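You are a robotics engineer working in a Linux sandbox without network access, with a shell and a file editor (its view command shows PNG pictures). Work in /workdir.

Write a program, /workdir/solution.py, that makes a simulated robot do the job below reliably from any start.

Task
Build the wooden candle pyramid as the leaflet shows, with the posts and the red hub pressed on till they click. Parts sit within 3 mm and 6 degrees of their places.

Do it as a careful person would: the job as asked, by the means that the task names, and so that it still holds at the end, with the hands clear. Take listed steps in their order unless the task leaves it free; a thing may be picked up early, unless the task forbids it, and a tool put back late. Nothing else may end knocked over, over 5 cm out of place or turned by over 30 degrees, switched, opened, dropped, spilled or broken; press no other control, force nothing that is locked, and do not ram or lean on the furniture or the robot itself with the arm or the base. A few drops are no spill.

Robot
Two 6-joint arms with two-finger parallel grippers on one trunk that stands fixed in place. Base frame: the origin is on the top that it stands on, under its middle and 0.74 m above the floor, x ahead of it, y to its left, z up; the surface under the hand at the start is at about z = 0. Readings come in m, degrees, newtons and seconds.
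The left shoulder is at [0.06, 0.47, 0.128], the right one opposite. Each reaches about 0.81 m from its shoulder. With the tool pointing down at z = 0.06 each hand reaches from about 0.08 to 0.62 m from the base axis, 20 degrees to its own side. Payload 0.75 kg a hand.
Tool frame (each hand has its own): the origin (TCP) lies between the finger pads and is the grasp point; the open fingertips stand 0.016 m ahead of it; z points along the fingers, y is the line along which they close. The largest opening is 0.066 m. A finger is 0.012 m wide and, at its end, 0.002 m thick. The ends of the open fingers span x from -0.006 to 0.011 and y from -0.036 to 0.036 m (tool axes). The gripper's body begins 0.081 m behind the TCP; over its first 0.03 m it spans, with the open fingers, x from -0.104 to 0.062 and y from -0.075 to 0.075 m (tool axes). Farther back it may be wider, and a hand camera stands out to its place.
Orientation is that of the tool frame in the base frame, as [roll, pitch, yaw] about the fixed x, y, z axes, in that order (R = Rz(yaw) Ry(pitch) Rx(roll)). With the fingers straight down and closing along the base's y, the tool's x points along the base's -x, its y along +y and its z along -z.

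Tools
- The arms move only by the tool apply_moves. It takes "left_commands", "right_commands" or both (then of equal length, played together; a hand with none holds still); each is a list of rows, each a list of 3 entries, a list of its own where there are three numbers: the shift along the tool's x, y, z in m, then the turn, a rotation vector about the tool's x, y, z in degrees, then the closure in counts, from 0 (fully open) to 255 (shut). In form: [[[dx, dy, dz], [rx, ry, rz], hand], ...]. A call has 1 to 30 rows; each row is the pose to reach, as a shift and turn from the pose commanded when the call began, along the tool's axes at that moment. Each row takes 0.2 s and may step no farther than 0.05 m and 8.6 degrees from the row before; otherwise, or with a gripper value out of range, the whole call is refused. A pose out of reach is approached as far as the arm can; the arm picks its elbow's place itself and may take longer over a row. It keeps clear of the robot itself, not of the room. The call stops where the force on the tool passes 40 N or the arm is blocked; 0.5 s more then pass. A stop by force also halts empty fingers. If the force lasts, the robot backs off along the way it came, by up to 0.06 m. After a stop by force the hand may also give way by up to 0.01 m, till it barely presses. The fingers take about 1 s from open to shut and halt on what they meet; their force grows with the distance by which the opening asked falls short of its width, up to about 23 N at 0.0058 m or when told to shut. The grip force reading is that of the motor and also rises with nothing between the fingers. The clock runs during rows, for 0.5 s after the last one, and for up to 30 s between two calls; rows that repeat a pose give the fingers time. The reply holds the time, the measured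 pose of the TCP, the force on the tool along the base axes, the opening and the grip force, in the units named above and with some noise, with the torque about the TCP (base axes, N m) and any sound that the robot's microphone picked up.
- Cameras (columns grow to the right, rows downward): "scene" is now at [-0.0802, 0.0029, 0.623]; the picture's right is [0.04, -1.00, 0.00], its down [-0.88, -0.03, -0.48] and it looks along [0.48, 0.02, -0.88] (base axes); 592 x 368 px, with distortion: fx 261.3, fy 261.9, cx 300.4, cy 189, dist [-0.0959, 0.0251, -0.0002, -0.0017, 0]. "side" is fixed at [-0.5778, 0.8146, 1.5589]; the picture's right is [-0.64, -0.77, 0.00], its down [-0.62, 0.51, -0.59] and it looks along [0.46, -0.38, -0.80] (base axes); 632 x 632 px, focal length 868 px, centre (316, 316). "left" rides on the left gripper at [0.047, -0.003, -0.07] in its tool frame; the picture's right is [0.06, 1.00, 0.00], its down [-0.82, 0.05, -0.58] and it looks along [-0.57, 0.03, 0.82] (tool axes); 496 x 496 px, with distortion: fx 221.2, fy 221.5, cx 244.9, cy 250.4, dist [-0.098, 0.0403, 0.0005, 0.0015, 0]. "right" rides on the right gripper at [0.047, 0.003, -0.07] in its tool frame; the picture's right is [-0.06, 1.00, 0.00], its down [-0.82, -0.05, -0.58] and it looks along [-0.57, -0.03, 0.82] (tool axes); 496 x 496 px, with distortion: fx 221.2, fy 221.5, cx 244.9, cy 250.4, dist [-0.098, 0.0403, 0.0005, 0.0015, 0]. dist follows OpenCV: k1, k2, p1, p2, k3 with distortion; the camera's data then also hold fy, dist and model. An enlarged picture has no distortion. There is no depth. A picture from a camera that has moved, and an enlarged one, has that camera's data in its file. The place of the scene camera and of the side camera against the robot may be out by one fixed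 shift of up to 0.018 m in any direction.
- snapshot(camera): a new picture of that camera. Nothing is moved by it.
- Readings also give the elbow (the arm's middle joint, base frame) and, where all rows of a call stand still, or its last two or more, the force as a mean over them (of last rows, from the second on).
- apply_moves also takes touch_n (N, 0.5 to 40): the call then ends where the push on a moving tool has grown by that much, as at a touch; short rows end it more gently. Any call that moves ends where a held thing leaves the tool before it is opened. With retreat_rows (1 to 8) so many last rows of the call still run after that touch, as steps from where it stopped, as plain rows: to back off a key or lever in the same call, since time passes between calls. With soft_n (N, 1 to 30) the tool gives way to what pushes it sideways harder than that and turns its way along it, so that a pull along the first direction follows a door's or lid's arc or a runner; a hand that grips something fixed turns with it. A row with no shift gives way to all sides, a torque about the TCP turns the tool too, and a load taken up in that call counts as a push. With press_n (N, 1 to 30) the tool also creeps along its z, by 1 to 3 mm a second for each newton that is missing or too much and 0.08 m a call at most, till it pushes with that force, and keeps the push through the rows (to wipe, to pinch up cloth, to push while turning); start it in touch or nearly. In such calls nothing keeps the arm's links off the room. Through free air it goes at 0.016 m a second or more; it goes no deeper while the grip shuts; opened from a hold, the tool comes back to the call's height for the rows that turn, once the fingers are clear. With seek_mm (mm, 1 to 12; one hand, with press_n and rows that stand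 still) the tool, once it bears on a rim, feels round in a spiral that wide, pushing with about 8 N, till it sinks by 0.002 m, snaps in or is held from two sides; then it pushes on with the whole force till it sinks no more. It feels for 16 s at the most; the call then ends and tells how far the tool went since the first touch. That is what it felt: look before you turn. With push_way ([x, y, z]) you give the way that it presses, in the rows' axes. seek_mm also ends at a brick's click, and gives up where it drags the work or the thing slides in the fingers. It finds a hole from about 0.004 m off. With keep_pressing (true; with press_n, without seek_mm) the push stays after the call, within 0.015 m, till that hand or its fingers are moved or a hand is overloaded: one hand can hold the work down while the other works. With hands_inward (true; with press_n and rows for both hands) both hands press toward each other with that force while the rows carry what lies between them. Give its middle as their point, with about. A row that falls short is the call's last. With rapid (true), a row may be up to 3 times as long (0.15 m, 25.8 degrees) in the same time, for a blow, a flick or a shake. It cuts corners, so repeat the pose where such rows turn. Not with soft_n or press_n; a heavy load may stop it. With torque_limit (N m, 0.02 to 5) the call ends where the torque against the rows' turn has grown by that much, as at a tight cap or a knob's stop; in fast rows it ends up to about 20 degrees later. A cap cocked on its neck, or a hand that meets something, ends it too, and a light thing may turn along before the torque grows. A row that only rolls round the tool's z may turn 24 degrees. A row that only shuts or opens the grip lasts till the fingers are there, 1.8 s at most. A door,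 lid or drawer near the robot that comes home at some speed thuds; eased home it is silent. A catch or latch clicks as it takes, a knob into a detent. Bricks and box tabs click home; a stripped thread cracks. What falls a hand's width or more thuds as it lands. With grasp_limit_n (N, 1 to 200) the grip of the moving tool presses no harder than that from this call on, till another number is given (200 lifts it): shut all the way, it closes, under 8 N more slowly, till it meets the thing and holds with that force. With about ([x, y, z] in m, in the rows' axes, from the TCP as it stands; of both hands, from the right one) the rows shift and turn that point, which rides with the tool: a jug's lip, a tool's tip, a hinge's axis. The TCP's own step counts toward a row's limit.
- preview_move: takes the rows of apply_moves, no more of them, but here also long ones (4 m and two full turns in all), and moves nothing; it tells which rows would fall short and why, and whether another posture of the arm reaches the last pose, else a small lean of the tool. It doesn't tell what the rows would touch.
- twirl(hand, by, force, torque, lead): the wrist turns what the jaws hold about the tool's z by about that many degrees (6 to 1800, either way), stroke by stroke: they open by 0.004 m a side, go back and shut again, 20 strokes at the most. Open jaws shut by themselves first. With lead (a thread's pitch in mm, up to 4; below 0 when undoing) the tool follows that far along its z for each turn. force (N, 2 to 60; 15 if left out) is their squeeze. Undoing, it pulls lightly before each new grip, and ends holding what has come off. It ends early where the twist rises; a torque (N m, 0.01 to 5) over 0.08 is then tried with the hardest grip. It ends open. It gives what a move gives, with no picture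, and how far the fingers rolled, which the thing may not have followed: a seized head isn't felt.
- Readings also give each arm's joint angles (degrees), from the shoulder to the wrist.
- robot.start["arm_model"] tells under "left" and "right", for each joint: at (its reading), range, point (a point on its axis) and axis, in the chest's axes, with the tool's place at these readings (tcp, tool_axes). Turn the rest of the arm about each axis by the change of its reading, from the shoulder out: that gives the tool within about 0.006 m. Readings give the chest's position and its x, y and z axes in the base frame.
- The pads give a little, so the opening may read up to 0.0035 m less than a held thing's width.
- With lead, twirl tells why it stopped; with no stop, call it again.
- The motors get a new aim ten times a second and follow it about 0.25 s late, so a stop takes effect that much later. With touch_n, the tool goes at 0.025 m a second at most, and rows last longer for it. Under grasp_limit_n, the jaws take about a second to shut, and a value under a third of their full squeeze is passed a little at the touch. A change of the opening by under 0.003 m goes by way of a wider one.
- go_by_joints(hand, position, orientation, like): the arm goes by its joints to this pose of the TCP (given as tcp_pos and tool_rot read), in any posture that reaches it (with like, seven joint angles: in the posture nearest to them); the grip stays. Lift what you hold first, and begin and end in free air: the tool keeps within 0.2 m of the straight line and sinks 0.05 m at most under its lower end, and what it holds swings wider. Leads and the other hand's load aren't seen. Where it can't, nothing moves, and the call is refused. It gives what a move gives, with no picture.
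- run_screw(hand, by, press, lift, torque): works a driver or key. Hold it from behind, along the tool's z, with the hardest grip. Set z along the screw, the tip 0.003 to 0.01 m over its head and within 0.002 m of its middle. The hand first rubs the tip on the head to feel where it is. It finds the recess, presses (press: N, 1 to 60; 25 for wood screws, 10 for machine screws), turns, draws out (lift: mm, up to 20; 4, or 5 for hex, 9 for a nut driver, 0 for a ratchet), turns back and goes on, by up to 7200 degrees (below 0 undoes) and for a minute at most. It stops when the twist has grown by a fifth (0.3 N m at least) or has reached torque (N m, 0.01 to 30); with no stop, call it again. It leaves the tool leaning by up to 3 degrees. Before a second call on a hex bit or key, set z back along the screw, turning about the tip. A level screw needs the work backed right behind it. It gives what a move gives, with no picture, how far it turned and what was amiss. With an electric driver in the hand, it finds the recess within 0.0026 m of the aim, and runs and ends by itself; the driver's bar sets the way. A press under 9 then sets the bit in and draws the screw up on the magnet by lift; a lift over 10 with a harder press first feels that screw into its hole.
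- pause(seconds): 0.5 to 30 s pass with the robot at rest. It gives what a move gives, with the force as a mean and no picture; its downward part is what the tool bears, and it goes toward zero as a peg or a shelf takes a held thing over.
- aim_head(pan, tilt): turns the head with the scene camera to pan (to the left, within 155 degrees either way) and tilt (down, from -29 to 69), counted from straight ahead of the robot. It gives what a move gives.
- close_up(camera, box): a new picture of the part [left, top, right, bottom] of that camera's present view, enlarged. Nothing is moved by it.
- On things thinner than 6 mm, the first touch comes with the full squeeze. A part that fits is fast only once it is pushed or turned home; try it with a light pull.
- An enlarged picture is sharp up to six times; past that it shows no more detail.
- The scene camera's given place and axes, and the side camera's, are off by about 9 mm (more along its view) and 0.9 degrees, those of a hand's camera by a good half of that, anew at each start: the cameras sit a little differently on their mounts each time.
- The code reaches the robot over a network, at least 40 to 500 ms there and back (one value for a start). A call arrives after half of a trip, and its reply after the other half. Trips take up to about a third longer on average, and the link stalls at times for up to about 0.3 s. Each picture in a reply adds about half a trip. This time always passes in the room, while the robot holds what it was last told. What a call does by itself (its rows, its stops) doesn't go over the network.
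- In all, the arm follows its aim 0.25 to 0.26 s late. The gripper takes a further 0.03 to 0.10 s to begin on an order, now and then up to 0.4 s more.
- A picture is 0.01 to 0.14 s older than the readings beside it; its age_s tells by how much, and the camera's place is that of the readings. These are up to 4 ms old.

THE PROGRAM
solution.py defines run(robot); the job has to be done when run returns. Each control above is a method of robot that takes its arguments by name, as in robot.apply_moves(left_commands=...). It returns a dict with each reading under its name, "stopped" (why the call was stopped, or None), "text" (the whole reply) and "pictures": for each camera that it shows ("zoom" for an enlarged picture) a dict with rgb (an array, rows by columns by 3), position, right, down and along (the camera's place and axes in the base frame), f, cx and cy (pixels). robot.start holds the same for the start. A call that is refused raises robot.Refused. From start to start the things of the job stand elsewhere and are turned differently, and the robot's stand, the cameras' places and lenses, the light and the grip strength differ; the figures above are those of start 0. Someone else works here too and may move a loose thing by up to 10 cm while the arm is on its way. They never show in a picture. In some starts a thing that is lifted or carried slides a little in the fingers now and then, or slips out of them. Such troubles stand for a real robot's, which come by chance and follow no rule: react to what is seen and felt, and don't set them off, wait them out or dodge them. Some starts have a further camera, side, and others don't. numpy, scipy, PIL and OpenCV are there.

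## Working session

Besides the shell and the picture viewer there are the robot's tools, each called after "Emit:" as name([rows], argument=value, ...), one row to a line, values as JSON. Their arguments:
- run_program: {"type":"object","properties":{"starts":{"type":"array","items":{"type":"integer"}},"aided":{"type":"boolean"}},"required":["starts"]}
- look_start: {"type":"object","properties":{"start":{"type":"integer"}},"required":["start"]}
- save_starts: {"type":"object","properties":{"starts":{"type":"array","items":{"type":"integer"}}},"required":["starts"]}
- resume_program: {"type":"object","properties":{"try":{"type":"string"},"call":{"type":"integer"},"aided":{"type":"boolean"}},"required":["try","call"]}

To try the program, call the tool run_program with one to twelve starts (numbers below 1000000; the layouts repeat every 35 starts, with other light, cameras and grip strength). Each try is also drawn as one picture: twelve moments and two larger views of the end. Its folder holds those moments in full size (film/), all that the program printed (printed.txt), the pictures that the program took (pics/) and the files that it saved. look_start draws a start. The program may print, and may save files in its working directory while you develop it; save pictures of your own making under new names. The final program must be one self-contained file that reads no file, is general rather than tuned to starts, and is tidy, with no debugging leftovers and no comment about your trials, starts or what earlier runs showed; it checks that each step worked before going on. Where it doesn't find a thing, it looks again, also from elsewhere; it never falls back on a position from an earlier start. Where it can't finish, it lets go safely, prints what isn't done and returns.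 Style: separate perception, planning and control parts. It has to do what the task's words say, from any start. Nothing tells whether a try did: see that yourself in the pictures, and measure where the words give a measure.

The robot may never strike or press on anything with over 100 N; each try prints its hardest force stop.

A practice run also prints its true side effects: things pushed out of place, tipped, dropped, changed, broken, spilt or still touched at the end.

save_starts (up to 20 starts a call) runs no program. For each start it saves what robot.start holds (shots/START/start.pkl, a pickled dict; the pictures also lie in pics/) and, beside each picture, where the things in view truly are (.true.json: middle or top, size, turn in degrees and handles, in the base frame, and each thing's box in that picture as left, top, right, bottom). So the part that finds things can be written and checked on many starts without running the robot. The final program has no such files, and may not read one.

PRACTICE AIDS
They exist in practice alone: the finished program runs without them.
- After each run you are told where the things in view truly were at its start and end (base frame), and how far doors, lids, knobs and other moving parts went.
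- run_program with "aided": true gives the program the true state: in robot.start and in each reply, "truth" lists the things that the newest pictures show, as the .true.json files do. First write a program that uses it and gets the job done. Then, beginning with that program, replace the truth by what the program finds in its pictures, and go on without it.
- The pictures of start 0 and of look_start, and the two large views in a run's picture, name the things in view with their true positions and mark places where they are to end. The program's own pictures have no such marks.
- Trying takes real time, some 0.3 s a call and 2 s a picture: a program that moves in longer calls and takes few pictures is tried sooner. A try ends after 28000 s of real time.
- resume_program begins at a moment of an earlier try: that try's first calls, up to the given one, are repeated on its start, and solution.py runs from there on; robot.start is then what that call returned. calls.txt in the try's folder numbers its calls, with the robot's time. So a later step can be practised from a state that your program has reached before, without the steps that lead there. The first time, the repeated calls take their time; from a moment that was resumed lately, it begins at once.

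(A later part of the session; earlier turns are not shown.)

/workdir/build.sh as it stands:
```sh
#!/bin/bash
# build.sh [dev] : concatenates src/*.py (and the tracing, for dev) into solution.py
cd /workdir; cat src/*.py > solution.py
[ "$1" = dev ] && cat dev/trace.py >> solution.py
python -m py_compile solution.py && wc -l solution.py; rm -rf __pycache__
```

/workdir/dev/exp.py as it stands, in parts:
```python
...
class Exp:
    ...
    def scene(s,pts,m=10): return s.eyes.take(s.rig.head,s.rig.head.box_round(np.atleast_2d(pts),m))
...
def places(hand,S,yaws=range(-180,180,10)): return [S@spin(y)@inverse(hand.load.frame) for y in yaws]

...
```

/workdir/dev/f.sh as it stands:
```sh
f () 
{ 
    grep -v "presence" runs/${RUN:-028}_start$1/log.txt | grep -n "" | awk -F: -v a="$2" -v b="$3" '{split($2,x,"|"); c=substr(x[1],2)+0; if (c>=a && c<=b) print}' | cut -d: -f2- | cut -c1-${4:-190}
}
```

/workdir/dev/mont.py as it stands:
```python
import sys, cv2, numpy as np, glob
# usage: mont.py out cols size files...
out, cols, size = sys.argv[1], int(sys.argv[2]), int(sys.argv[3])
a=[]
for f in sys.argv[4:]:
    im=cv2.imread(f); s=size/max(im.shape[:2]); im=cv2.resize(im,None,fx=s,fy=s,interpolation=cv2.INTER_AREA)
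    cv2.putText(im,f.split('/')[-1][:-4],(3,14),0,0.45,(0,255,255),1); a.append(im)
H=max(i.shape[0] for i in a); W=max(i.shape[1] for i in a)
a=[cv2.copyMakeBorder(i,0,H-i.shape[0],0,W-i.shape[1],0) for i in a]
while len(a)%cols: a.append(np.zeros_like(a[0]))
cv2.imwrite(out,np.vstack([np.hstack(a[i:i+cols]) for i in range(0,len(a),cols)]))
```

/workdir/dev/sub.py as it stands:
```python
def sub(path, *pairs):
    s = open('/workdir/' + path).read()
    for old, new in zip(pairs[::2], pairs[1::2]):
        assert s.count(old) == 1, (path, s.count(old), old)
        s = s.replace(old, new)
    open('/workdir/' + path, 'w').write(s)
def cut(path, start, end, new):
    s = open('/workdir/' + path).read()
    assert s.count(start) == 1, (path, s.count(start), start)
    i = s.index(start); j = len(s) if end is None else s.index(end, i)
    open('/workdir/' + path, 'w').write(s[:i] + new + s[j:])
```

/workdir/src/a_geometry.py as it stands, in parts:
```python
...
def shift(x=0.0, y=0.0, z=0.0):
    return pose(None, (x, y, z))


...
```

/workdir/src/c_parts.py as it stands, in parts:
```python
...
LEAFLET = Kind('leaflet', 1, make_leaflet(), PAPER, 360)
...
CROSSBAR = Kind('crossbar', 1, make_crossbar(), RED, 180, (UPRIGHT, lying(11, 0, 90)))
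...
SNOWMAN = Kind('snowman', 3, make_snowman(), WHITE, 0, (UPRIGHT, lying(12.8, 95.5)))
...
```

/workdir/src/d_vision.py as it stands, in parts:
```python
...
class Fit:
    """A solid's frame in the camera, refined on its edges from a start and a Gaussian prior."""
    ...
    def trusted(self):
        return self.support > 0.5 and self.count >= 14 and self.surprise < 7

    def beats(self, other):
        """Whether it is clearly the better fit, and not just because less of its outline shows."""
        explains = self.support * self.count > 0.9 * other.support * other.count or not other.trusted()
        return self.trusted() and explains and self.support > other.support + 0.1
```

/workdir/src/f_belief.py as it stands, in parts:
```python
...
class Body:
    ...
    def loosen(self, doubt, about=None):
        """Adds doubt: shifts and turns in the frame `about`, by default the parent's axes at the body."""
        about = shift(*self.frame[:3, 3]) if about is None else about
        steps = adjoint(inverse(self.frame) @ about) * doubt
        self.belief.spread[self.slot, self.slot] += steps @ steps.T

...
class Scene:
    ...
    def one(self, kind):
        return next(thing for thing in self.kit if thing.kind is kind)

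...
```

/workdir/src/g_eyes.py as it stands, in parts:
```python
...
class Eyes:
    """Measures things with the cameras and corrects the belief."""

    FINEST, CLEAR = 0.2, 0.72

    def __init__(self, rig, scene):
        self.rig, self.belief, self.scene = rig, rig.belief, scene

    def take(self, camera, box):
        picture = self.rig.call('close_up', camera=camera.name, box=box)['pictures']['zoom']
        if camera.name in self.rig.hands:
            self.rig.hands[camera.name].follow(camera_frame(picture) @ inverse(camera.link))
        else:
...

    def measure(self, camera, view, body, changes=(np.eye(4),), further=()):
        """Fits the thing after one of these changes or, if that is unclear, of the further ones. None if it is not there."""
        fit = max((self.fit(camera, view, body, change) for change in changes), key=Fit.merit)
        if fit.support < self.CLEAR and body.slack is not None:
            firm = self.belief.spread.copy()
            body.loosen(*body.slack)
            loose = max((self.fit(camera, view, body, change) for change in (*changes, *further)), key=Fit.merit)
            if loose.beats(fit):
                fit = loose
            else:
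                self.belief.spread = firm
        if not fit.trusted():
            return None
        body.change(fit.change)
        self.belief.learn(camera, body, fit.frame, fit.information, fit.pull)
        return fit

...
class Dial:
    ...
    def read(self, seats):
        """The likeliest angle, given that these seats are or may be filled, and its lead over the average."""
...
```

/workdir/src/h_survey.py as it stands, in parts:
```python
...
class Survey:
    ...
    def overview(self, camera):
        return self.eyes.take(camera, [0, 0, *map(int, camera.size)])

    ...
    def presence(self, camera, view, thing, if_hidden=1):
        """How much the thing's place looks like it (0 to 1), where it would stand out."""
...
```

View /workdir/pics/v.png

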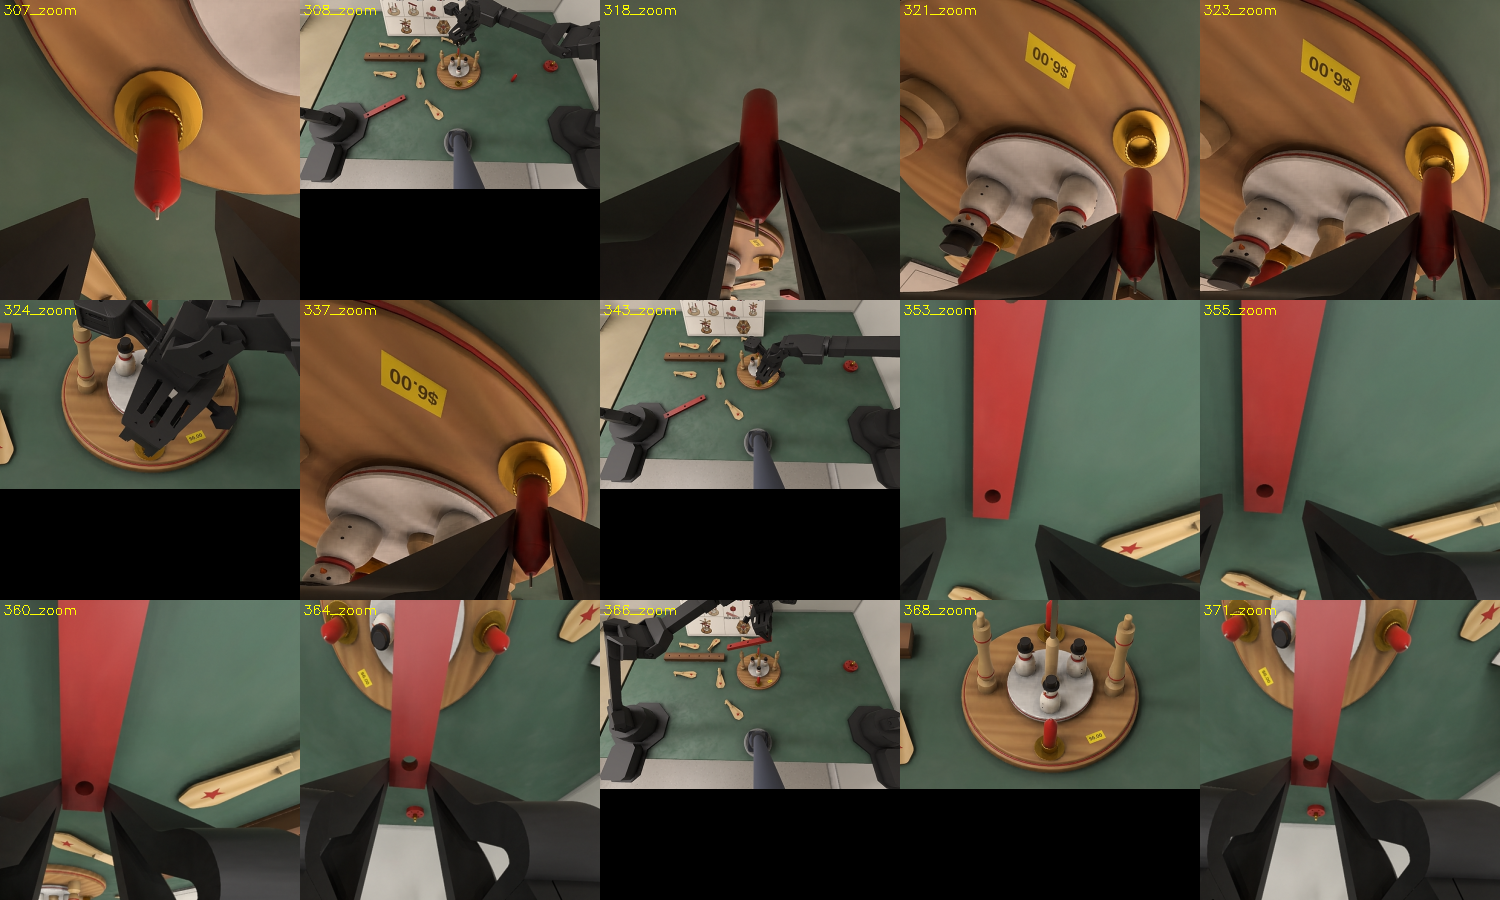

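```bash
cd /workdir && D=runs/042_start7002; python dev/mont.py pics/v.png 4 360 $D/fits/{116,117,118,120}.jpg runs/044_start35002/pics/{347,348,349,351}_zoom.png; grep -n -A14 "^def crossbar_grips" src/k_plan.py; cat src/h_survey.py
```

```text
32:def crossbar_grips():
33-    grips = [Grip(abs(pitch - 20) / 12 + abs(x) / 15, nip(shift(x, 0, 5), 180, pitch), 40, abs(x) > 30 or pitch < 0)
34-             for x in (0, -30, 30, -60, 60, -78, 78) for pitch in (-30, -15, 5, 20, 35)]
35-    return grips + [Grip(3 + abs(x) / 15, nip(pose(rot(X * -90), (x, 0, 6)), yaw, pitch), 28, True)
36-                    for x in (0, -40, 40) for yaw in (0, 180) for pitch in (-20, 0, 25)]
37-
38-
39-def vane_grips():
40-    grips = [Grip(abs(pitch - 22) / 12, nip(shift(1, 0, 3.5), 180, pitch), 22, pitch > 30) for pitch in (10, 20, 30, 40)]
41-    for yaw, pitch in itertools.product((0, 180), (10, 25, -10, 40, -30)):
42-        for roll in range(0, 360, 15):
43-            stem = pose(rot(X * roll), (14, 0, 5.1))
44-            grips.append(Grip(1 + abs(wrap(roll, 90)) / 30, nip(stem, yaw, pitch, 3 + abs(wrap(roll, 90)) / 20), 24, True))
45-        for roll in (0, 180):
46-            blade = pose(rot(X * (BLADE_TWIST + roll)), (54, 0, 5))


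# ======================================================================================
# Perception: finding things whose places are not known
# ======================================================================================

def stencil(kind, frame):
    """Points on the thing as the camera would see it, their materials, a ring round it, and its heart."""
    middle, radius = kind.solid.bounds()
    middle, span = carry(frame, middle), np.linspace(-1.15, 1.15, 39) * radius
    rays = unit(middle + grid(span, span, [0]) @ turn_between(Z, middle).T)
    far, material = (layer.reshape(39, 39) for layer in cast_all([(kind.solid, frame)], rays)[:2])
    gap, nearest = ndimage.distance_transform_edt(~np.isfinite(far), return_indices=True)
    points = rays.reshape(39, 39, 3) * far[tuple(nearest)][..., None]
    low = carry(inverse(frame), points)[..., 2] < 100
    depth = ndimage.distance_transform_edt(low & (material == kind.colour))
    heart = points.reshape(-1, 3)[(depth - np.linalg.norm(points - middle, axis=2) / radius).argmax()]
    inside, ring = low & (gap == 0), low & (gap > 1) & (gap < 2.3)
    thin = inside.sum() // 70 + 1
    return points[inside][::thin], material[inside][::thin], points[ring][::ring.sum() // 50 + 1], heart


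class Search:
    """Matches the things' colours with those parts of a view that nothing known explains."""

    LEAST = 0.5
    LOOKALIKES = {GRIPPER: slice(None), BROWN: slice(None), PAPER: slice(None), BLACK: [BLACK, WHITE]}

    def __init__(self, view, eye, others):
        self.view, self.eye = view, eye
        self.stride = max(1, round(3 * view.focal / eye[2, 3] * -eye[2, 2]))
        self.looks = view.looks[:, ::self.stride, ::self.stride]
        self.rays = view.rays(grid(*(np.arange(count) * self.stride for count in self.looks.shape[1:]))[:, ::-1])
        self.taken = np.zeros(self.looks.shape, bool)
        self.taken[:] = (self.rays @ eye[2, :3] > -0.2).reshape(self.looks.shape[1:])
        for solid, frame in others:
            self.explain(solid, frame)

    def explain(self, solid, frame):
        material = cast_all([(solid, frame)], self.rays)[1].reshape(self.looks.shape[1:])
        for stuff in set(np.unique(material)) - {TABLE}:
            self.taken[self.LOOKALIKES.get(stuff, stuff)] |= cv2.dilate(np.uint8(material == stuff), np.ones((5, 5))) > 0

    def sample(self, layers, material, points):
        pixels = self.view.project(points)
        column, row = np.moveaxis(np.rint(pixels / self.stride).astype(int), -1, 0)
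        return layers[material, row.clip(0, layers.shape[1] - 1), column.clip(0, layers.shape[2] - 1)]

    def slide(self, rays, point):
        """The level shifts, in the camera's frame, that bring the point onto each ray."""
        up = self.eye[2, :3]
        return rays * ((point @ up) / (rays @ up))[:, None] - point

    def placings(self, kind, rest):
        """Frames in this rest and every heading near each patch of the thing's colour, with the rays to that patch."""
        step, below = int(kind.solid.bounds()[1] / 100) + 1, inverse(self.eye)[:3, 3]
        seeds = np.zeros(self.looks.shape[1:], bool)
        seeds[::step, ::step] = True
        seeds = self.rays[(seeds & (self.looks[kind.colour] > 0.6) & ~self.taken[kind.colour]).ravel()]
        spots = carry(self.eye, below + self.slide(seeds, below))[:, :2]
        cells = np.unique(spots // max(0.35 * self.eye[2, 3], 60), axis=0, return_inverse=True)[1].ravel()
        for cell, yaw in itertools.product(np.unique(cells), kind.yaws(rest)):
            frame = spin(yaw) @ rest
            middle = carry(frame, kind.solid.bounds()[0])[:2]
            yield shift(*(spots[cells == cell].mean(0) - middle)) @ frame, seeds[cells == cell]

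    def matches(self, kind, placings):
        """The frames at which the colours agree, each with its points in the camera's frame; the best first."""
        fresh = self.looks * ~self.taken
        shown = np.maximum(np.maximum(fresh, fresh[kind.colour]), np.float32(0.45) * self.taken.any(0))
        radius, inward, found = kind.solid.bounds()[1], inverse(self.eye), []
        for frame, seeds in placings:
            inside, material, ring, heart = stencil(kind, inward @ frame)
            shifts = np.zeros((1, 3)) if seeds is None else self.slide(seeds, heart)
            scores = self.sample(shown, material, inside + shifts[:, None]).mean(1)
            shifts, scores = shifts[scores > self.LEAST], scores[scores > self.LEAST]
            scores = scores - self.sample(fresh, kind.colour, ring + shifts[:, None]).mean(1)
            while len(scores) and scores.max() > self.LEAST:
                best = shifts[scores.argmax()]
                found.append((scores.max(), moved(frame, self.eye[:3, :3] @ best), inside + best))
                scores = np.where(np.linalg.norm(shifts - best, axis=1) > 0.7 * radius, scores, 0)
        return [match[1:] for match in sorted(found, key=FIRST, reverse=True)]

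    def candidates(self, kind, rests, seats):
        """For each likely place, the rival frames of the thing there. Its rests take turns in proposing places."""
        middle, radius = kind.solid.bounds()
        marks = middle + radius * np.array([0 * Z, Z, X * (kind.period >= 180)])
        lists = [self.matches(kind, self.placings(kind, rest)) for rest in rests]
        lists[0][:0] = self.matches(kind, [(seat, None) for seat in seats])
        tried = []

        def is_new(frame):
            return all(np.abs(carry(frame - other, marks)).max() > 15 for other in tried)

        for frame, inside in filter(None, itertools.chain(*itertools.zip_longest(*lists))):
            free = self.sample(self.looks[kind.colour, None] * ~self.taken[kind.colour], 0, inside).mean() > 0.25
            if free and is_new(frame):
                tried.append(frame)
                rivals = [next((other for other, _ in matches if norm(carry(other - frame, middle)) < 0.6 * radius), frame)
                          for matches in lists]
                rivals = list(filter(is_new, rivals))
                tried += rivals
                yield [frame] + rivals


class Survey:
    """Finds the table and everything on it."""

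    ON_TABLE = (300, 300, 0.1, 0.05, 0.05, 8)
    ASKEW = (300, 300, 2, 5, 5, 10)
    LEANING = (2, 2, 2, 6, 6, 0)

    def __init__(self, rig, scene, eyes):
        self.rig, self.belief, self.scene, self.eyes = rig, rig.belief, scene, eyes

    def overview(self, camera):
        return self.eyes.take(camera, [0, 0, *map(int, camera.size)])

    def map_table(self, view):
        """Takes the table's edges from its green top, and tells walls from a neighbouring table."""
        eye = self.rig.head.world()
        green = ndimage.binary_opening(cv2.GaussianBlur(view.looks[TABLE], (0, 0), 1) > 0.6, iterations=2)
        labels = ndimage.label(green)[0]
        rays = view.rays(np.argwhere(labels == np.bincount(labels[green]).argmax())[:, ::-1]) @ eye[:3, :3].T
        points = eye[:3, 3] - rays * eye[2, 3] / rays[:, 2:]
        low, high = points.min(0), points.max(0)
        walled = []
        for turn in (0, 90, 180, 270):
            beyond = (low + high) / 2 + heading(turn) * ((high - low) / 2 + 50)
            beyond = carry(inverse(eye), beyond + np.outer(range(-100, 300, 10), abs(heading(turn + 90))))
            walled.append(turn != 180 and view.like(WOOD, view.project(beyond)).mean() < 0.4)
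        self.scene.table, self.scene.room = (low, high), [(make_room(low, high, walled), np.eye(4))]

    def tiles(self, camera):
        """Enlarged pictures that together cover the camera's view."""
        for corner in grid((0.3, 0, 0.6), (0.15, 0.4)):
            yield self.eyes.take(camera, [int(side) for side in np.r_[corner, corner + 0.4] * np.tile(camera.size, 2)])

    def search(self, camera, view):
        """Looks for all lost things in this view; when few are left, also for fallen ones."""
        fallen = len(self.scene.lost()) < 6
        search = Search(view, camera.world(), self.eyes.others(camera))
        for kind in dict.fromkeys(thing.kind for thing in self.scene.lost()):
            wanted = [thing for thing in self.scene.lost() if thing.kind is kind]
            rests = kind.rests if fallen else kind.rests[:1]
            seats = [rack.world() @ seat for rack in self.scene.all(RACK) for seat in RACK_SEATS if kind is VANE]
            search.eye, misses = camera.world(), 0
            for rivals in search.candidates(kind, rests, seats):
                if not self.scene.is_on_table(carry(rivals[0], kind.solid.bounds()[0])):
                    continue
                if self.confirm(camera, wanted[0], [frame for rival in rivals for frame in self.borne(camera, kind, rival)]):
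                    for member in self.scene.family(wanted.pop(0)):
                        search.explain(member.kind.solid, inverse(camera.world()) @ member.world())
                else:
                    misses += 1
                if not wanted or misses > 1 + len(rests) + len(wanted):
                    break

    def search_seats(self, camera):
        """Looks whether lost parts are in fact in their seats."""
        for thing in self.scene.lost():
            seats = [seat for seat in self.scene.free(thing.kind) if seat.parent in self.scene.pyramid()]
            if seats:
                view = self.eyes.frame(camera, [seats[0].parent, self.suppose(camera, thing, seats[0].world())])
                if thing.kind in RIDERS:
                    self.scene.right_rotor()
                    self.eyes.measure_turning(camera, view, seats[0].parent)
                for seat in seats:
                    likely = self.presence(camera, view, self.suppose(camera, thing, seat.world()), 0) > 0.4
                    if likely and self.confirm(camera, thing, [seat.world()]):
                        break

    def borne(self, camera, kind, frame):
        """Where on the line of sight to this frame the thing may lie: on the table, or on something flat."""
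        if kind in STAYERS or kind.lowest(frame) > 2:
            return [frame]
        floors = [(thing.kind.solid, inverse(thing.world())) for thing in self.scene.things
                  if thing.kind in (BASE, RACK) or thing is self.scene.seats[0].part]
        sight, frames = camera.world()[:3, 3] - carry(frame, kind.solid.bounds()[0]), []
        for height in (0, PLATE_TOP, RACK_TOP, WASHER_TOP + DISC_TOP):
            raised = moved(frame, sight * height / sight[2])
            foot = carry(raised, kind.solid.bounds()[0]) * (1, 1, 0) + Z * height
            sunk = np.any([solid.distance(carry(inward @ raised, kind.cloud)) < -3 for solid, inward in floors], axis=0)
            held = height == 0 or any(abs(solid.distance(carry(inward, [foot]))[0]) < 2 for solid, inward in floors)
            frames += [raised] * int(held and sunk.mean() < 0.2)
        return frames or [frame]

    def suppose(self, camera, thing, frame):
        """Believes the thing to be on the line of sight to this frame, and at its height."""
        if thing.kind is BASE:
            frame = pose(rot(Z * yaw_of(thing.frame)), frame[:3, 3])
        standing = tilt_of(frame) < 1 and frame[2, 3] < 1 and thing.kind is not LEAFLET
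        thing.put(None, frame, self.ON_TABLE if standing else self.ASKEW)
        seen = self.belief.between(camera, thing)[0]
        ray = unit(inverse(seen)[:3, 3] - thing.kind.solid.bounds()[0])
        self.belief.learn(camera, thing, seen, np.pad((np.eye(3) - np.outer(ray, ray)) / 4 ** 2, (0, 3)))
        return thing

    def confirm(self, camera, thing, rivals):
        """Takes a closer look at a place, and keeps the best of the rival frames if its edges are there."""
        thing.slack = None if thing.kind in STAYERS or len(self.scene.lost()) > 3 else (self.LEANING, None)
        view = self.eyes.frame(camera, [self.suppose(camera, thing, rivals[0])])
        self.scene.found.add(thing)
        if len(rivals) > 1:
            merits = [self.eyes.fit(camera, view, self.suppose(camera, thing, frame)).merit() for frame in rivals]
            self.suppose(camera, thing, rivals[np.argmax(merits)])
        turning = thing.kind in (BASE, TURNTABLE, HUB) and tilt_of(thing.frame) < 5
        fit = (self.eyes.measure_turning if turning else self.eyes.measure)(camera, view, thing)
        if fit and fit.count > 40:
            self.scene.settle(thing, (1, 1, 1, 1, 1, 2))
        else:
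            self.scene.forget(thing)
        return thing in self.scene.found

    def sweep(self, camera, view):
        """Searches the camera's whole view, then piece by piece; tells whether all is found."""
        for piece in itertools.chain([view], self.tiles(camera)):
            self.search(camera, piece)
            if not self.scene.lost():
                return True
        return False

    def presence(self, camera, view, thing, if_hidden=1):
        """How much the thing's place looks like it (0 to 1), where it would stand out."""
        points, materials = stencil(thing.kind, inverse(camera.world()) @ thing.world())[:2]
        far, behind = cast_all(self.eyes.others(camera, thing), unit(points))[:2]
        pixels = view.project(points)
        shown = view.holds(pixels) & (far > np.linalg.norm(points, axis=1) - 1)
        telling = shown & (behind != materials)
        like = np.maximum(view.like(materials, pixels), view.like(thing.kind.colour, pixels) * (behind != thing.kind.colour))
        return like[telling].mean() if shown.mean() > 0.4 and telling.mean() > 0.15 else if_hidden

    def doubts(self):
        """The things that seem to have left their places. Under the crossbar, the snowmen no longer show well."""
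        head = self.rig.head
        view, unseen = self.overview(head), (LEAFLET, SNOWMAN) if self.scene.one(CROSSBAR).parent else (LEAFLET,)
        return [thing for thing in self.scene.things if thing.kind not in unseen and self.presence(head, view, thing) < 0.25]

    def recheck(self, things):
        """Measures the base and these things with the head, and forgets those that are not there."""
        for thing in dict.fromkeys(self.scene.all(BASE) + things):
            if self.scene.known(thing) and not self.eyes.look(self.rig.head, thing):
                self.scene.forget(thing)
```

View /workdir/pics/v.png

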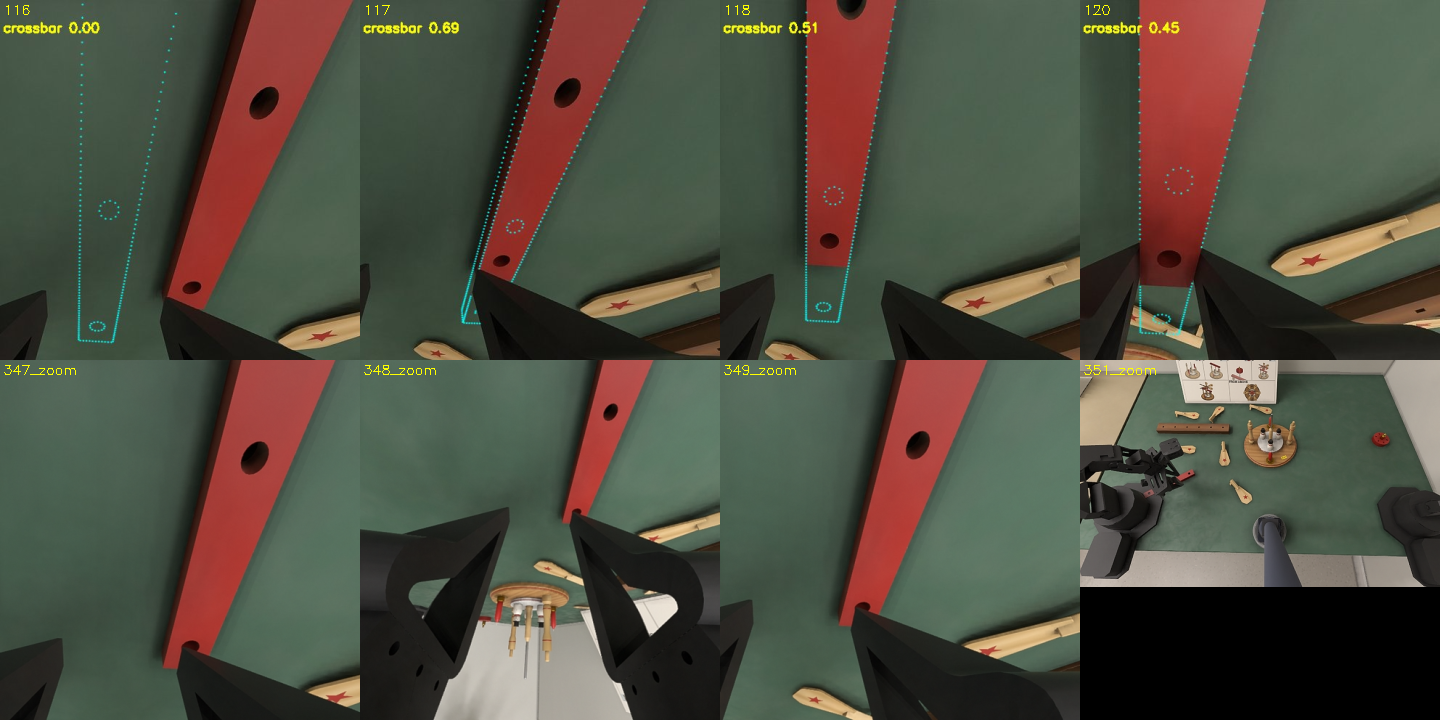

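```bash
cd /workdir && . dev/f.sh; export RUN=042; f 7002 328 372 150; sed -n '/^class Body/,$p' src/f_belief.py
```

```text
[328|547]   fit 121 left crossbar FAIL sup 0.25/0.29/0.37/0.41/0.17/0.41/0.28/0.41/0.33/0.27/0.31 n 143 sur 0.7 [-5.38  0.3  -9.87  0.38 20.82 -0.99]
[328|547] !!!!! SETBACK the crossbar is not in the hand as it should be
[330|551] travel left to [399. 422. 373.] [ -8.  -8.  72.   0. 100.   0.] room 22.2 25.0
[332|556]   fit 122 scene base ok sup 0.94 n 241 sur 0.3 [0.15 0.09 0.01 0.02 0.   0.01]
[333|556]   fit 123 scene crossbar FAIL sup 0.01/0.01 n 203 sur 0.2 [-0.19 -0.05  0.34 -0.03  0.62  0.07]
[333|556]   FORGET crossbar [371.9 427.  355.8] yaw 172 tilt 4.3
[334|556]   in seat? cro 0.00
[358|572] ----- SET DOWN crossbar [137.9 299.8  14. ] yaw 28 tilt 169.9
[358|572] travel left to [296.  28. 227.] [-62.  22.  60.   0.  88.  -2.] room -5.6 25.0
[360|578]   fit 124 left crossbar FAIL sup 0.05/0.06 n 207 sur 0.9 [ -0.9  -12.75 -28.32   5.03  -2.46   1.48]
[361|580]     approach off by [ 0.15  2.04 -2.66] joints [ 0.17  0.07  0.39  0.17 -0.38 -0.07] drag [-1. -1.  1.  1. -1. -1.] 
[363|588]   stroke -123.3  F [0.8 0.  2. ] gap 21.2 q [-63.  25.  83.   2.  60.  -5.]
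[365|591]   FORGET crossbar [340.8  -1.4 121. ] yaw 90 tilt 0.1
[367|593] travel right to [ 307. -131.  195.] [54.  2. 95. -0. 68.  0.] room 25.0 25.0
[369|597]   in seat? cro 0.01
[371|597]   fit 125 right crossbar ok sup 0.96 n 48 sur 1.4 [ 1.79 -5.53 -0.04 -0.02  0.01 -6.06]
[371|597]   FOUND crossbar [260.7 106.3  -0. ] yaw 125 tilt 0.0
[371|597] travel right to [ 399. -422.  373.] [  8.  -8.  72.   0. 100.   0.] room 25.0 25.0
[372|604] travel left to [399. 422. 373.] [ -8.  -8.  72.   0. 100.   0.] room 24.3 25.0
class Body:
    """Anything with a pose. Its uncertain frame follows a known link from its parent."""

    def __init__(self, belief, kind=None):
        self.belief, self.kind = belief, kind
        self.parent, self.link, self.frame, self.slack = None, np.eye(4), np.eye(4), None
        self.slot = belief.enrol(self)

    def world(self):
        local = self.link @ self.frame
        return local if self.parent is None else self.parent.world() @ local

    def slopes(self):
        """The step, in its own axes, that each unknown of the belief gives this body."""
        result = np.zeros((6, len(self.belief.spread)))
        if self.parent is not None:
            result = adjoint(inverse(self.link @ self.frame)) @ self.parent.slopes()
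        result[:, self.slot] += np.eye(6)
        return result

    def correct(self, step):
        self.frame = nudge(self.frame, step)

    def put(self, parent, frame, doubt, about=None):
        """Forgets what was known and sets the body anew."""
        self.parent, self.frame = parent, frame
        self.belief.spread[self.slot, :] = self.belief.spread[:, self.slot] = 0
        self.loosen(doubt, about)
        return self

    def change(self, by):
        """Moves the body by a known shift and turn in its own axes."""
        steps, spread = adjoint(inverse(by)), self.belief.spread
        self.frame = self.frame @ by
        spread[self.slot, :] = steps @ spread[self.slot, :]
        spread[:, self.slot] = spread[:, self.slot] @ steps.T

    def loosen(self, doubt, about=None):
        """Adds doubt: shifts and turns in the frame `about`, by default the parent's axes at the body."""
        about = shift(*self.frame[:3, 3]) if about is None else about
        steps = adjoint(inverse(self.frame) @ about) * doubt
        self.belief.spread[self.slot, self.slot] += steps @ steps.T

    def fade(self, keep, doubt):
        """Lets a passing error die away and a new one of the same size take its place."""
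        self.frame = nudge(np.eye(4), keep * difference(np.eye(4), self.frame))
        self.belief.spread[self.slot, :] *= keep
        self.belief.spread[:, self.slot] *= keep
        self.belief.spread[self.slot, self.slot] += (1 - keep ** 2) * np.diag(np.square(doubt))


class Linkage(Body):
    """An arm's end. Its unknowns are the offsets of the joints from their readings."""

    def __init__(self, belief, kinematics):
        super().__init__(belief)
        self.kinematics, self.joints, self.offsets = kinematics, np.zeros(6), np.zeros(6)
        belief.spread[self.slot, self.slot] = np.diag(np.square([0.9, 0.6, 0.8, 3.2, 2, 3]))

    def world(self):
        return self.kinematics.forward(self.joints + self.offsets)

    def slopes(self):
        result = np.zeros((6, len(self.belief.spread)))
        result[:, self.slot] = self.kinematics.jacobian(self.joints + self.offsets)
        return result

    def correct(self, step):
        self.offsets = self.offsets + step


class Belief:
    """A Kalman filter with six unknowns for each body."""

    MODEL_ERROR = np.diag(np.square([0.12, 0.12, 0.12, 0.12, 0.12, 0.12]))

    def __init__(self):
        self.bodies, self.spread = [], np.zeros((0, 0))

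    def enrol(self, body):
        self.bodies.append(body)
        self.spread = np.pad(self.spread, (0, 6))
        return slice(len(self.spread) - 6, len(self.spread))

    def between(self, viewer, body):
        """The body's frame in the viewer's, its covariance, and its slopes."""
        frame = inverse(viewer.world()) @ body.world()
        slopes = body.slopes() - adjoint(inverse(frame)) @ viewer.slopes()
        return frame, slopes @ self.spread @ slopes.T, slopes

    def learn(self, viewer, body, seen, information, pull=np.zeros(6)):
        """Takes in a measurement: the body's frame as seen, and how firmly each step of it is held."""
        frame, spread, slopes = self.between(viewer, body)
        temper = np.linalg.inv(np.eye(6) + information @ self.MODEL_ERROR)
        information = temper @ information
        pull = temper @ pull + information @ difference(frame, seen)
        gain = self.spread @ slopes.T @ np.linalg.inv(np.eye(6) + information @ spread)
        for other, step in zip(self.bodies, (gain @ pull).reshape(-1, 6)):
            other.correct(step)
        self.spread = self.spread - gain @ information @ slopes @ self.spread
        self.spread = (self.spread + self.spread.T) / 2


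class Seat:
    """A place in the pyramid for one part."""

    def __init__(self, kind, parent, frame):
        self.kind, self.parent, self.frame = kind, parent, frame
        self.part, self.clicked = None, False

    def world(self):
        return self.parent.world() @ self.frame

    def nearest(self, frame):
        """Of the frames in which a part fills this seat, the one nearest to the given frame."""
        yaw = yaw_of(inverse(self.world()) @ frame)
        return self.world() @ spin(yaw - wrap(yaw, self.kind.period) if self.kind.period >= 180 else yaw)

    def takes(self, frame):
        """Whether a part at this frame sits in it."""
        step = difference(self.nearest(frame), frame)
        return norm(step[:3]) < 3 and norm(step[3:]) < 9

    def holds(self, part):
        """Whether this part is home in it."""
        return part.kind is self.kind and self.takes(part.world()) and (self.clicked or self.kind not in (POST, HUB))


class Scene:
    """The kit, those of its things whose places are known, and what stands round them."""

    def __init__(self, rig):
        self.hands = rig.hands
        self.kit = [Body(rig.belief, kind) for kind in KINDS for _ in range(kind.count)]
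        self.seats = [Seat(kind, self.one(parent), frame) for kind, parent, frames in STEPS for frame in frames]
        self.found, self.room, self.table = set(), [], None

    def known(self, thing):
        return thing in self.found and (thing.parent not in self.kit or self.known(thing.parent))

    @property
    def things(self):
        return [thing for thing in self.kit if self.known(thing)]

    def all(self, kind):
        return [thing for thing in self.things if thing.kind is kind]

    def one(self, kind):
        return next(thing for thing in self.kit if thing.kind is kind)

    def lost(self):
        return [thing for thing in self.kit if thing not in self.found]

    def loose(self, kind=None):
        return [thing for thing in self.things if thing.parent is None and kind in (None, thing.kind)]

    def free(self, kind=None):
        return [seat for seat in self.seats if seat.part is None and kind in (None, seat.kind)]

    def rides(self, thing):
        """Whether it goes round with the rotor."""
        return thing.kind in RIDERS and thing.parent in self.kit

    def family(self, body):
        """The thing and all that is fitted to it."""
        return [body] + [member for thing in self.things if thing.parent is body for member in self.family(thing)]

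    def pyramid(self):
        return [member for base in self.all(BASE) for member in self.family(base)]

    def seat_of(self, part):
        """The free seat in which the part is home, if any."""
        return next((seat for seat in self.free(part.kind) if seat.parent in self.pyramid() and seat.holds(part)), None)

    def settle(self, part, doubt):
        """Notes where a part has come to rest: home in a seat, or loose."""
        frame = part.world()
        for seat in self.seats:
            seat.part = None if seat.part is part else seat.part
        seat = self.seat_of(part)
        if seat:
            seat.part = part.put(seat.parent, inverse(seat.parent.world()) @ frame, doubt)
        elif part.parent is not None:
            part.put(None, frame, doubt)
        part.slack = ((3, 3, 4, 5, 5, 8) if seat else (6, 6, 3, 7, 7, 10), None)
        return seat

    def right_rotor(self):
        """Left alone, the turntable rights itself on its pin; only its angle stays."""
        seat = self.seats[0]
        if seat.part:
            seat.part.put(seat.parent, seat.frame @ spin(yaw_of(seat.part.frame)), (0.35, 0.35, 0.25, 0.25, 0.25, 2))
            seat.part.slack = ((0.5, 0.5, 1.5, 4, 4, 8), None)

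    def forget(self, thing):
        self.found.discard(thing)
        for seat in self.seats:
            seat.part = None if seat.part is thing else seat.part

    def is_on_table(self, point):
        return np.minimum(point - self.table[0], self.table[1] - point)[:2].min() > 35

    def shapes(self, *without):
        """The solids and frames of all but these things and hands."""
        shapes = [(thing.kind.solid, thing.world()) for thing in self.things if thing not in without]
        arms = [shape for hand in self.hands.values() if hand not in without for shape in hand.shapes()]
        return shapes + arms + [(STAND, np.eye(4))] + self.room

    def clearance(self, kind, frame, *without):
        """How far a thing put there would be from all else; below 0 it would overlap."""
        points = carry(frame, kind.cloud[::len(kind.cloud) // 200 + 1])
        return min(solid.distance(carry(inverse(other), points)).min() for solid, other in self.shapes(*without))
```

```bash
cd /workdir && export OMP_NUM_THREADS=1 && python - <<'E'
exec(open('/workdir/dev/sub.py').read())
sub('src/g_eyes.py', '''    FINEST, CLEAR = 0.2, 0.72
''', '''    FINEST, CLEAR, BEYOND_DOUBT = 0.2, 0.72, 0.87
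''', '''    def measure(self, camera, view, body, changes=(np.eye(4),), further=()):
        """Fits the thing after one of these changes or, if that is unclear, of the further ones. None if it is not there."""
        fit = max((self.fit(camera, view, body, change) for change in changes), key=Fit.merit)
        if fit.support < self.CLEAR and body.slack is not None:
            firm = self.belief.spread.copy()
            body.loosen(*body.slack)
            loose = max((self.fit(camera, view, body, change) for change in (*changes, *further)), key=Fit.merit)
            if loose.beats(fit):
                fit = loose
            else:
                self.belief.spread = firm
        if not fit.trusted():
''', '''    def challenge(self, camera, view, body, fit, slack, changes):
        """Tries these changes with more doubt about the thing. The doubt stays only if one of them beats the fit."""
        firm = self.belief.spread.copy()
        body.loosen(*slack)
        rival = max((self.fit(camera, view, body, change) for change in changes), key=Fit.merit)
        if rival.beats(fit):
            return rival
        self.belief.spread = firm
        return fit

    def measure(self, camera, view, body, changes=(np.eye(4),), further=()):
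        """Fits the thing after one of these changes or, if that is unclear, of the further ones. None if it is not there.

        The crossbar's long edges fit however far it is shifted along them, so such shifts are tried too."""
        fit = max((self.fit(camera, view, body, change) for change in changes), key=Fit.merit)
        if body.kind is CROSSBAR and 0.2 < fit.support < self.BEYOND_DOUBT:
            shifts = [fit.change @ shift(x) for x in range(-90, 91, 6)]
            fit = self.challenge(camera, view, body, fit, ((2.5, 0.5, 0.5, 0.5, 1, 0.5), body.frame), shifts)
        if fit.support < self.CLEAR and body.slack is not None:
            fit = self.challenge(camera, view, body, fit, body.slack, (*changes, *further))
        if not fit.trusted():
''')
sub('src/h_survey.py', '''        """The things that seem to have left their places. Under the crossbar, the snowmen no longer show well."""
        head = self.rig.head
        view, unseen = self.overview(head), (LEAFLET, SNOWMAN) if self.scene.one(CROSSBAR).parent else (LEAFLET,)
        return [thing for thing in self.scene.things if thing.kind not in unseen and self.presence(head, view, thing) < 0.25]
''', '''        """The things, in no hand, that seem to have left their places. Under the crossbar, the snowmen don't show well."""
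        head, loads = self.rig.head, [hand.load for hand in self.rig.hands.values()]
        view, unseen = self.overview(head), (LEAFLET, SNOWMAN) if self.scene.one(CROSSBAR).parent else (LEAFLET,)
        return [thing for thing in self.scene.things
                if thing not in loads and thing.kind not in unseen and self.presence(head, view, thing) < 0.25]
''')
E
./build.sh dev; grep -h "crossbar \(ok\|FAIL\)" runs/04[123]_*/log.txt | awk '{split($8,a,"/"); print $4, (a[1]<0.87 && a[1]>0.2)}' | sort | uniq -c; grep -l "FORGET" runs/0[34]*/log.txt | wc -l; grep -H "FORGET" runs/0[34]*/log.txt | awk -F'[][]' '{n=split($4,a," "); if (a[n]>250) print}' | cut -c1-120; sed -n '/def seat_for/,/def swing/p' src/k_plan.py
```

```text
2763 solution.py
    254 left 0
     12 left 1
     91 right 0
     24 right 1
     36 scene 0
      3 scene 1
51
runs/042_start7002/log.txt:[333|556]   FORGET crossbar [371.9 427.  355.8] yaw 172 tilt 4.3
    def seat_for(self, hand):
        """A seat that the load can be brought to as it is held, and its frame there; else None."""
        kind, grip = hand.load.kind, self.held_grip(hand, True)
        space = self.space(hand, grip.gap, leeway=2)
        choices = [(0, [self.at_seat(space, seat, grip)], seat) for seat in self.scene.free(kind) if is_steady(kind, grip)]
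        return next(((seat, reach.frame) for _, (reach,), seat in cheapest(choices)), None)

    def spot_for(self, hand, planned=None):
        """A frame on the table in which to set the load down as it is held; else None."""
        kind, grip = hand.load.kind, self.held_grip(hand, False)
        space = self.space(hand, grip.gap, leeway=2)

        def options():
            if planned is not None:
                yield [(0, [self.at_rest(space, kind, planned, grip)], None)]
            landings = [landing for landing in HANDLING[kind].landings if landing.suits(grip)]
            for landing in landings:
                yield self.handovers(landing, [(0, grip, hand, None)], list(self.fittings(kind)))
            for landing in landings + [Landing(kind, None, pose(aimed(0, 10)) @ hand.load.frame)]:
                yield [(0, [self.at_rest(space, kind, spot @ landing.attitude, grip)], None) for spot in self.spots(landing)]

        return next((reaches[0].frame for choices in options() for _, reaches, _ in cheapest(choices)), None)

    def supplier(self, kind):
        """The hand that is to fit the next parts to the rotor: the one nearest to them, if it reaches."""
        seat = self.scene.free(kind)[0]
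        axis = seat.parent.world()[:3, 3]

        def cost(hand):
            facing = shift(*axis) @ spin(bearing(hand.kinematics.shoulder - axis) - yaw_of(seat.frame)) @ seat.frame
            tool = moved(facing, Z * 40) @ HANDLING[kind].usual[-2].frame
            away = sum(norm(hand.kinematics.shoulder - part.world()[:3, 3]) for part in self.scene.loose(kind))
            return strain(hand.kinematics.solve(tool)) > 3, away

        return min(self.hands, key=cost)

    def swing(self, hand, tool, kind):
```

```bash
cd /workdir && python - <<'E'
import glob,re,collections
cnt=collections.Counter(); n=0
for lg in sorted(glob.glob('runs/0[34]*/log.txt')+glob.glob('runs/02[89]*/log.txt')):
    L=[l.rstrip() for l in open(lg) if 'presence' not in l]; n+=1
    for i,l in enumerate(L):
        if 'SETBACK' in l:
            cnt[re.sub(r'row \d+ \(\w+ hand\)|left|right|turntable|snowman|post|candle|crossbar|hub|vane','_',l.split('SETBACK')[1])[:70]]+=1
        if 'not in the hand as' in l and 'FAIL' in L[i-1]:
            nxt=next((x for x in L[i+1:] if ' fit ' in x or 'SET DOWN' in x or 'FORGET' in x),'')
            st=next(x for x in L[i::-1] if '=====' in x or '-----' in x)
            print(lg.split('/')[1],l.split()[0],st.split()[2],' '.join(L[i-1].split()[4:8])[:50],'->',' '.join(nxt.split()[1:8])[:50])
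print(n); 
for k,v in cnt.most_common(): print(v,k)
E
```

```text
028_start11 [545|969] PICK vane FAIL sup 0.07/0.12/0.07/0.11/0.06/0.11/0.13/0 -> ----- SET DOWN vane [254. 428.5 13.6]
029_start8 [622|1028] PICK vane FAIL sup 0.11/0.22/0.07/0.20/0.08/0.20/0.08/0 -> ----- SET DOWN vane [253.2 289.5 13.6]
031_start46 [773|1430] PICK vane FAIL sup 0.08/0.11/0.08/0.12/0.05/0.26/0.07/0 -> ----- SET DOWN vane [250.1 380.3 13.6]
037_start30 [1456|2051] PICK post FAIL sup 0.32/0.28/0.05/0.07/0.14/0.05/0.26/0 -> ----- SET DOWN post [ 232.6 -153.8
037_start30 [1475|2088] PICK post FAIL sup 0.21/0.37/0.10/0.17/0.09/0.09/0.22/0 -> fit 697 right post FAIL sup 0.44/0.49
037_start30 [1478|2098] FIT post FAIL sup 0.34/0.43/0.15/0.22/0.10/0.28/0.31/0 -> fit 699 scene base ok sup 0.93
037_start30 [1484|2115] FIT post FAIL sup 0.25/0.37/0.22/0.19/0.14/0.18/0.35/0 -> fit 702 right post FAIL sup 0.45/0.48
037_start30 [1487|2123] FIT post FAIL sup 0.26/0.40/0.19/0.19/0.15/0.26/0.32/0 -> ----- SET DOWN post [ 52.6 116.2
042_start7002 [324|535] PICK crossbar FAIL sup 0.41/0.42/0.37/0.39/0.42/0.40/0. -> fit 121 left crossbar FAIL sup 0.25/0.29/0.37/0.41
042_start7002 [328|547] FIT crossbar FAIL sup 0.25/0.29/0.37/0.41/0.17/0.41/0. -> fit 122 scene base ok sup 0.94
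113
54  the _ is not where it was
42  the _ has turned in the fingers
19  the _ would not go in
15  the _ is not in the hand as it should be
15  the _ did not go home
14  stopped in _: the held thing _ the tool; the commanded pose is now th
13  no _ can be brought to its place
10  the _ or its seat has shifted
5  the _ arm has no free way
5  the fingers did not get round the _
3  _ hand out of reach, approached as far as the arm can
3  the _ did not stay where it was put
3  the seat is out of reach as the _ is held
2  stopped in _: the force on the tool passed its limit at 40 N (the rea
2  there is no room to take the _ this way
2  the base is not where it was
2  the _ does not come in line
1  stopped in _: the force on the tool passed its limit at 44 N (the rea
```

Emit:
run_program(starts=[35002,7002])

```text
start 35002: the program ran to its end; ended at 1045 s after 664 calls; force stops 0; side effects: none; picture: runs/045_start35002/film.png
truly, at the start (base frame, m): pyramid base middle [0.341, -0.004, 0.016], turned -91.0 degrees; turntable middle [0.487, -0.293, 0.076], turned -91.0 degrees; wooden snowman middle [0.165, -0.036, 0.025], turned 133.0 degrees; wooden snowman middle [0.406, -0.15, 0.025], turned -46.0 degrees; wooden snowman middle [0.232, -0.337, 0.025], turned 131.0 degrees; small red candle middle [0.271, -0.145, 0.028], turned -17.0 degrees; small red candle middle [0.288, -0.253, 0.028], turned -54.0 degrees; red crossbar middle [0.147, 0.309, 0.006], turned 122.0 degrees; wooden vane middle [0.311, 0.346, 0.006], turned -91.0 degrees; wooden vane middle [0.493, 0.364, 0.006], turned -94.0 degrees; wooden vane middle [0.532, 0.04, 0.006], turned -103.0 degrees; wooden vane middle [0.502, 0.234, 0.006], turned -21.0 degrees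; wooden vane middle [0.293, 0.179, 0.006], turned -171.0 degrees; wooden vane middle [0.137, 0.104, 0.006], turned -137.0 degrees; turned post middle [0.319, -0.205, 0.061], turned -114.0 degrees; turned post middle [0.333, -0.363, 0.061], turned -67.0 degrees
truly, at the end (base frame, m): pyramid base middle [0.341, -0.004, 0.016], turned -91.0 degrees; turntable middle [0.341, -0.004, 0.095], turned -159.0 degrees; wooden snowman middle [0.33, 0.028, 0.052], turned 152.0 degrees; wooden snowman middle [0.32, -0.03, 0.052], turned -133.0 degrees; wooden snowman middle [0.375, -0.01, 0.052], turned 34.0 degrees; small red candle middle [0.424, -0.005, 0.046], turned -24.0 degrees; small red candle middle [0.259, -0.003, 0.046], turned -93.0 degrees; red crossbar middle [0.342, -0.004, 0.127], turned 89.0 degrees; wooden vane middle [0.395, 0.035, 0.174], turned 36.0 degrees; wooden vane middle [0.288, -0.044, 0.175], turned -144.0 degrees; wooden vane middle [0.335, 0.062, 0.174], turned 96.0 degrees; wooden vane middle [0.402, -0.031, 0.175], turned -24.0 degrees; wooden vane middle [0.349, -0.07, 0.175], turned -84.0 degrees; wooden vane middle [0.281, 0.023, 0.174], turned 156.0 degrees; turned post middle [0.34, -0.078, 0.077], turned -99.0 degrees; turned post middle [0.342, 0.07, 0.077], turned -141.0 degrees
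The pyramid is built.

start 7002: the program ran to its end; ended at 1008 s after 593 calls; force stops 0; side effects: none; picture: runs/045_start7002/film.png
truly, at the start (base frame, m): pyramid base middle [0.341, -0.004, 0.016], turned -91.0 degrees; turntable middle [0.487, -0.293, 0.076], turned -91.0 degrees; wooden snowman middle [0.165, -0.036, 0.025], turned 133.0 degrees; wooden snowman middle [0.406, -0.15, 0.025], turned -46.0 degrees; wooden snowman middle [0.232, -0.337, 0.025], turned 131.0 degrees; small red candle middle [0.271, -0.145, 0.028], turned -17.0 degrees; small red candle middle [0.288, -0.253, 0.028], turned -54.0 degrees; red crossbar middle [0.147, 0.309, 0.006], turned 122.0 degrees; wooden vane middle [0.311, 0.346, 0.006], turned -91.0 degrees; wooden vane middle [0.493, 0.364, 0.006], turned -94.0 degrees; wooden vane middle [0.532, 0.04, 0.006], turned -103.0 degrees; wooden vane middle [0.502, 0.234, 0.006], turned -21.0 degrees; wooden vane middle [0.293, 0.179, 0.006], turned -171.0 degrees; wooden vane middle [0.137, 0.104, 0.006], turned -137.0 degrees; turned post middle [0.319, -0.205, 0.061], turned -114.0 degrees; turned post middle [0.333, -0.363, 0.061], turned -67.0 degrees
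truly, at the end (base frame, m): pyramid base middle [0.341, -0.004, 0.016], turned -91.0 degrees; turntable middle [0.341, -0.004, 0.095], turned -156.0 degrees; wooden snowman middle [0.328, 0.027, 0.052], turned 157.0 degrees; wooden snowman middle [0.321, -0.032, 0.052], turned -131.0 degrees; wooden snowman middle [0.375, -0.008, 0.052], turned 36.0 degrees; small red candle middle [0.259, -0.003, 0.046], turned -12.0 degrees; small red candle middle [0.423, -0.005, 0.046], turned -95.0 degrees; red crossbar middle [0.342, -0.004, 0.127], turned 89.0 degrees; wooden vane middle [0.393, 0.037, 0.174], turned 38.0 degrees; wooden vane middle [0.289, -0.046, 0.175], turned -142.0 degrees; wooden vane middle [0.331, 0.061, 0.174], turned 98.0 degrees; wooden vane middle [0.403, -0.029, 0.175], turned -22.0 degrees; wooden vane middle [0.351, -0.07, 0.175], turned -82.0 degrees; wooden vane middle [0.279, 0.02, 0.174], turned 158.0 degrees; turned post middle [0.34, -0.078, 0.077], turned -99.0 degrees; turned post middle [0.342, 0.07, 0.077], turned -140.0 degrees
Setback: stopped in row 1 (left hand): the held thing left the tool; the commanded pose is now the measured one
The pyramid is built.
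```

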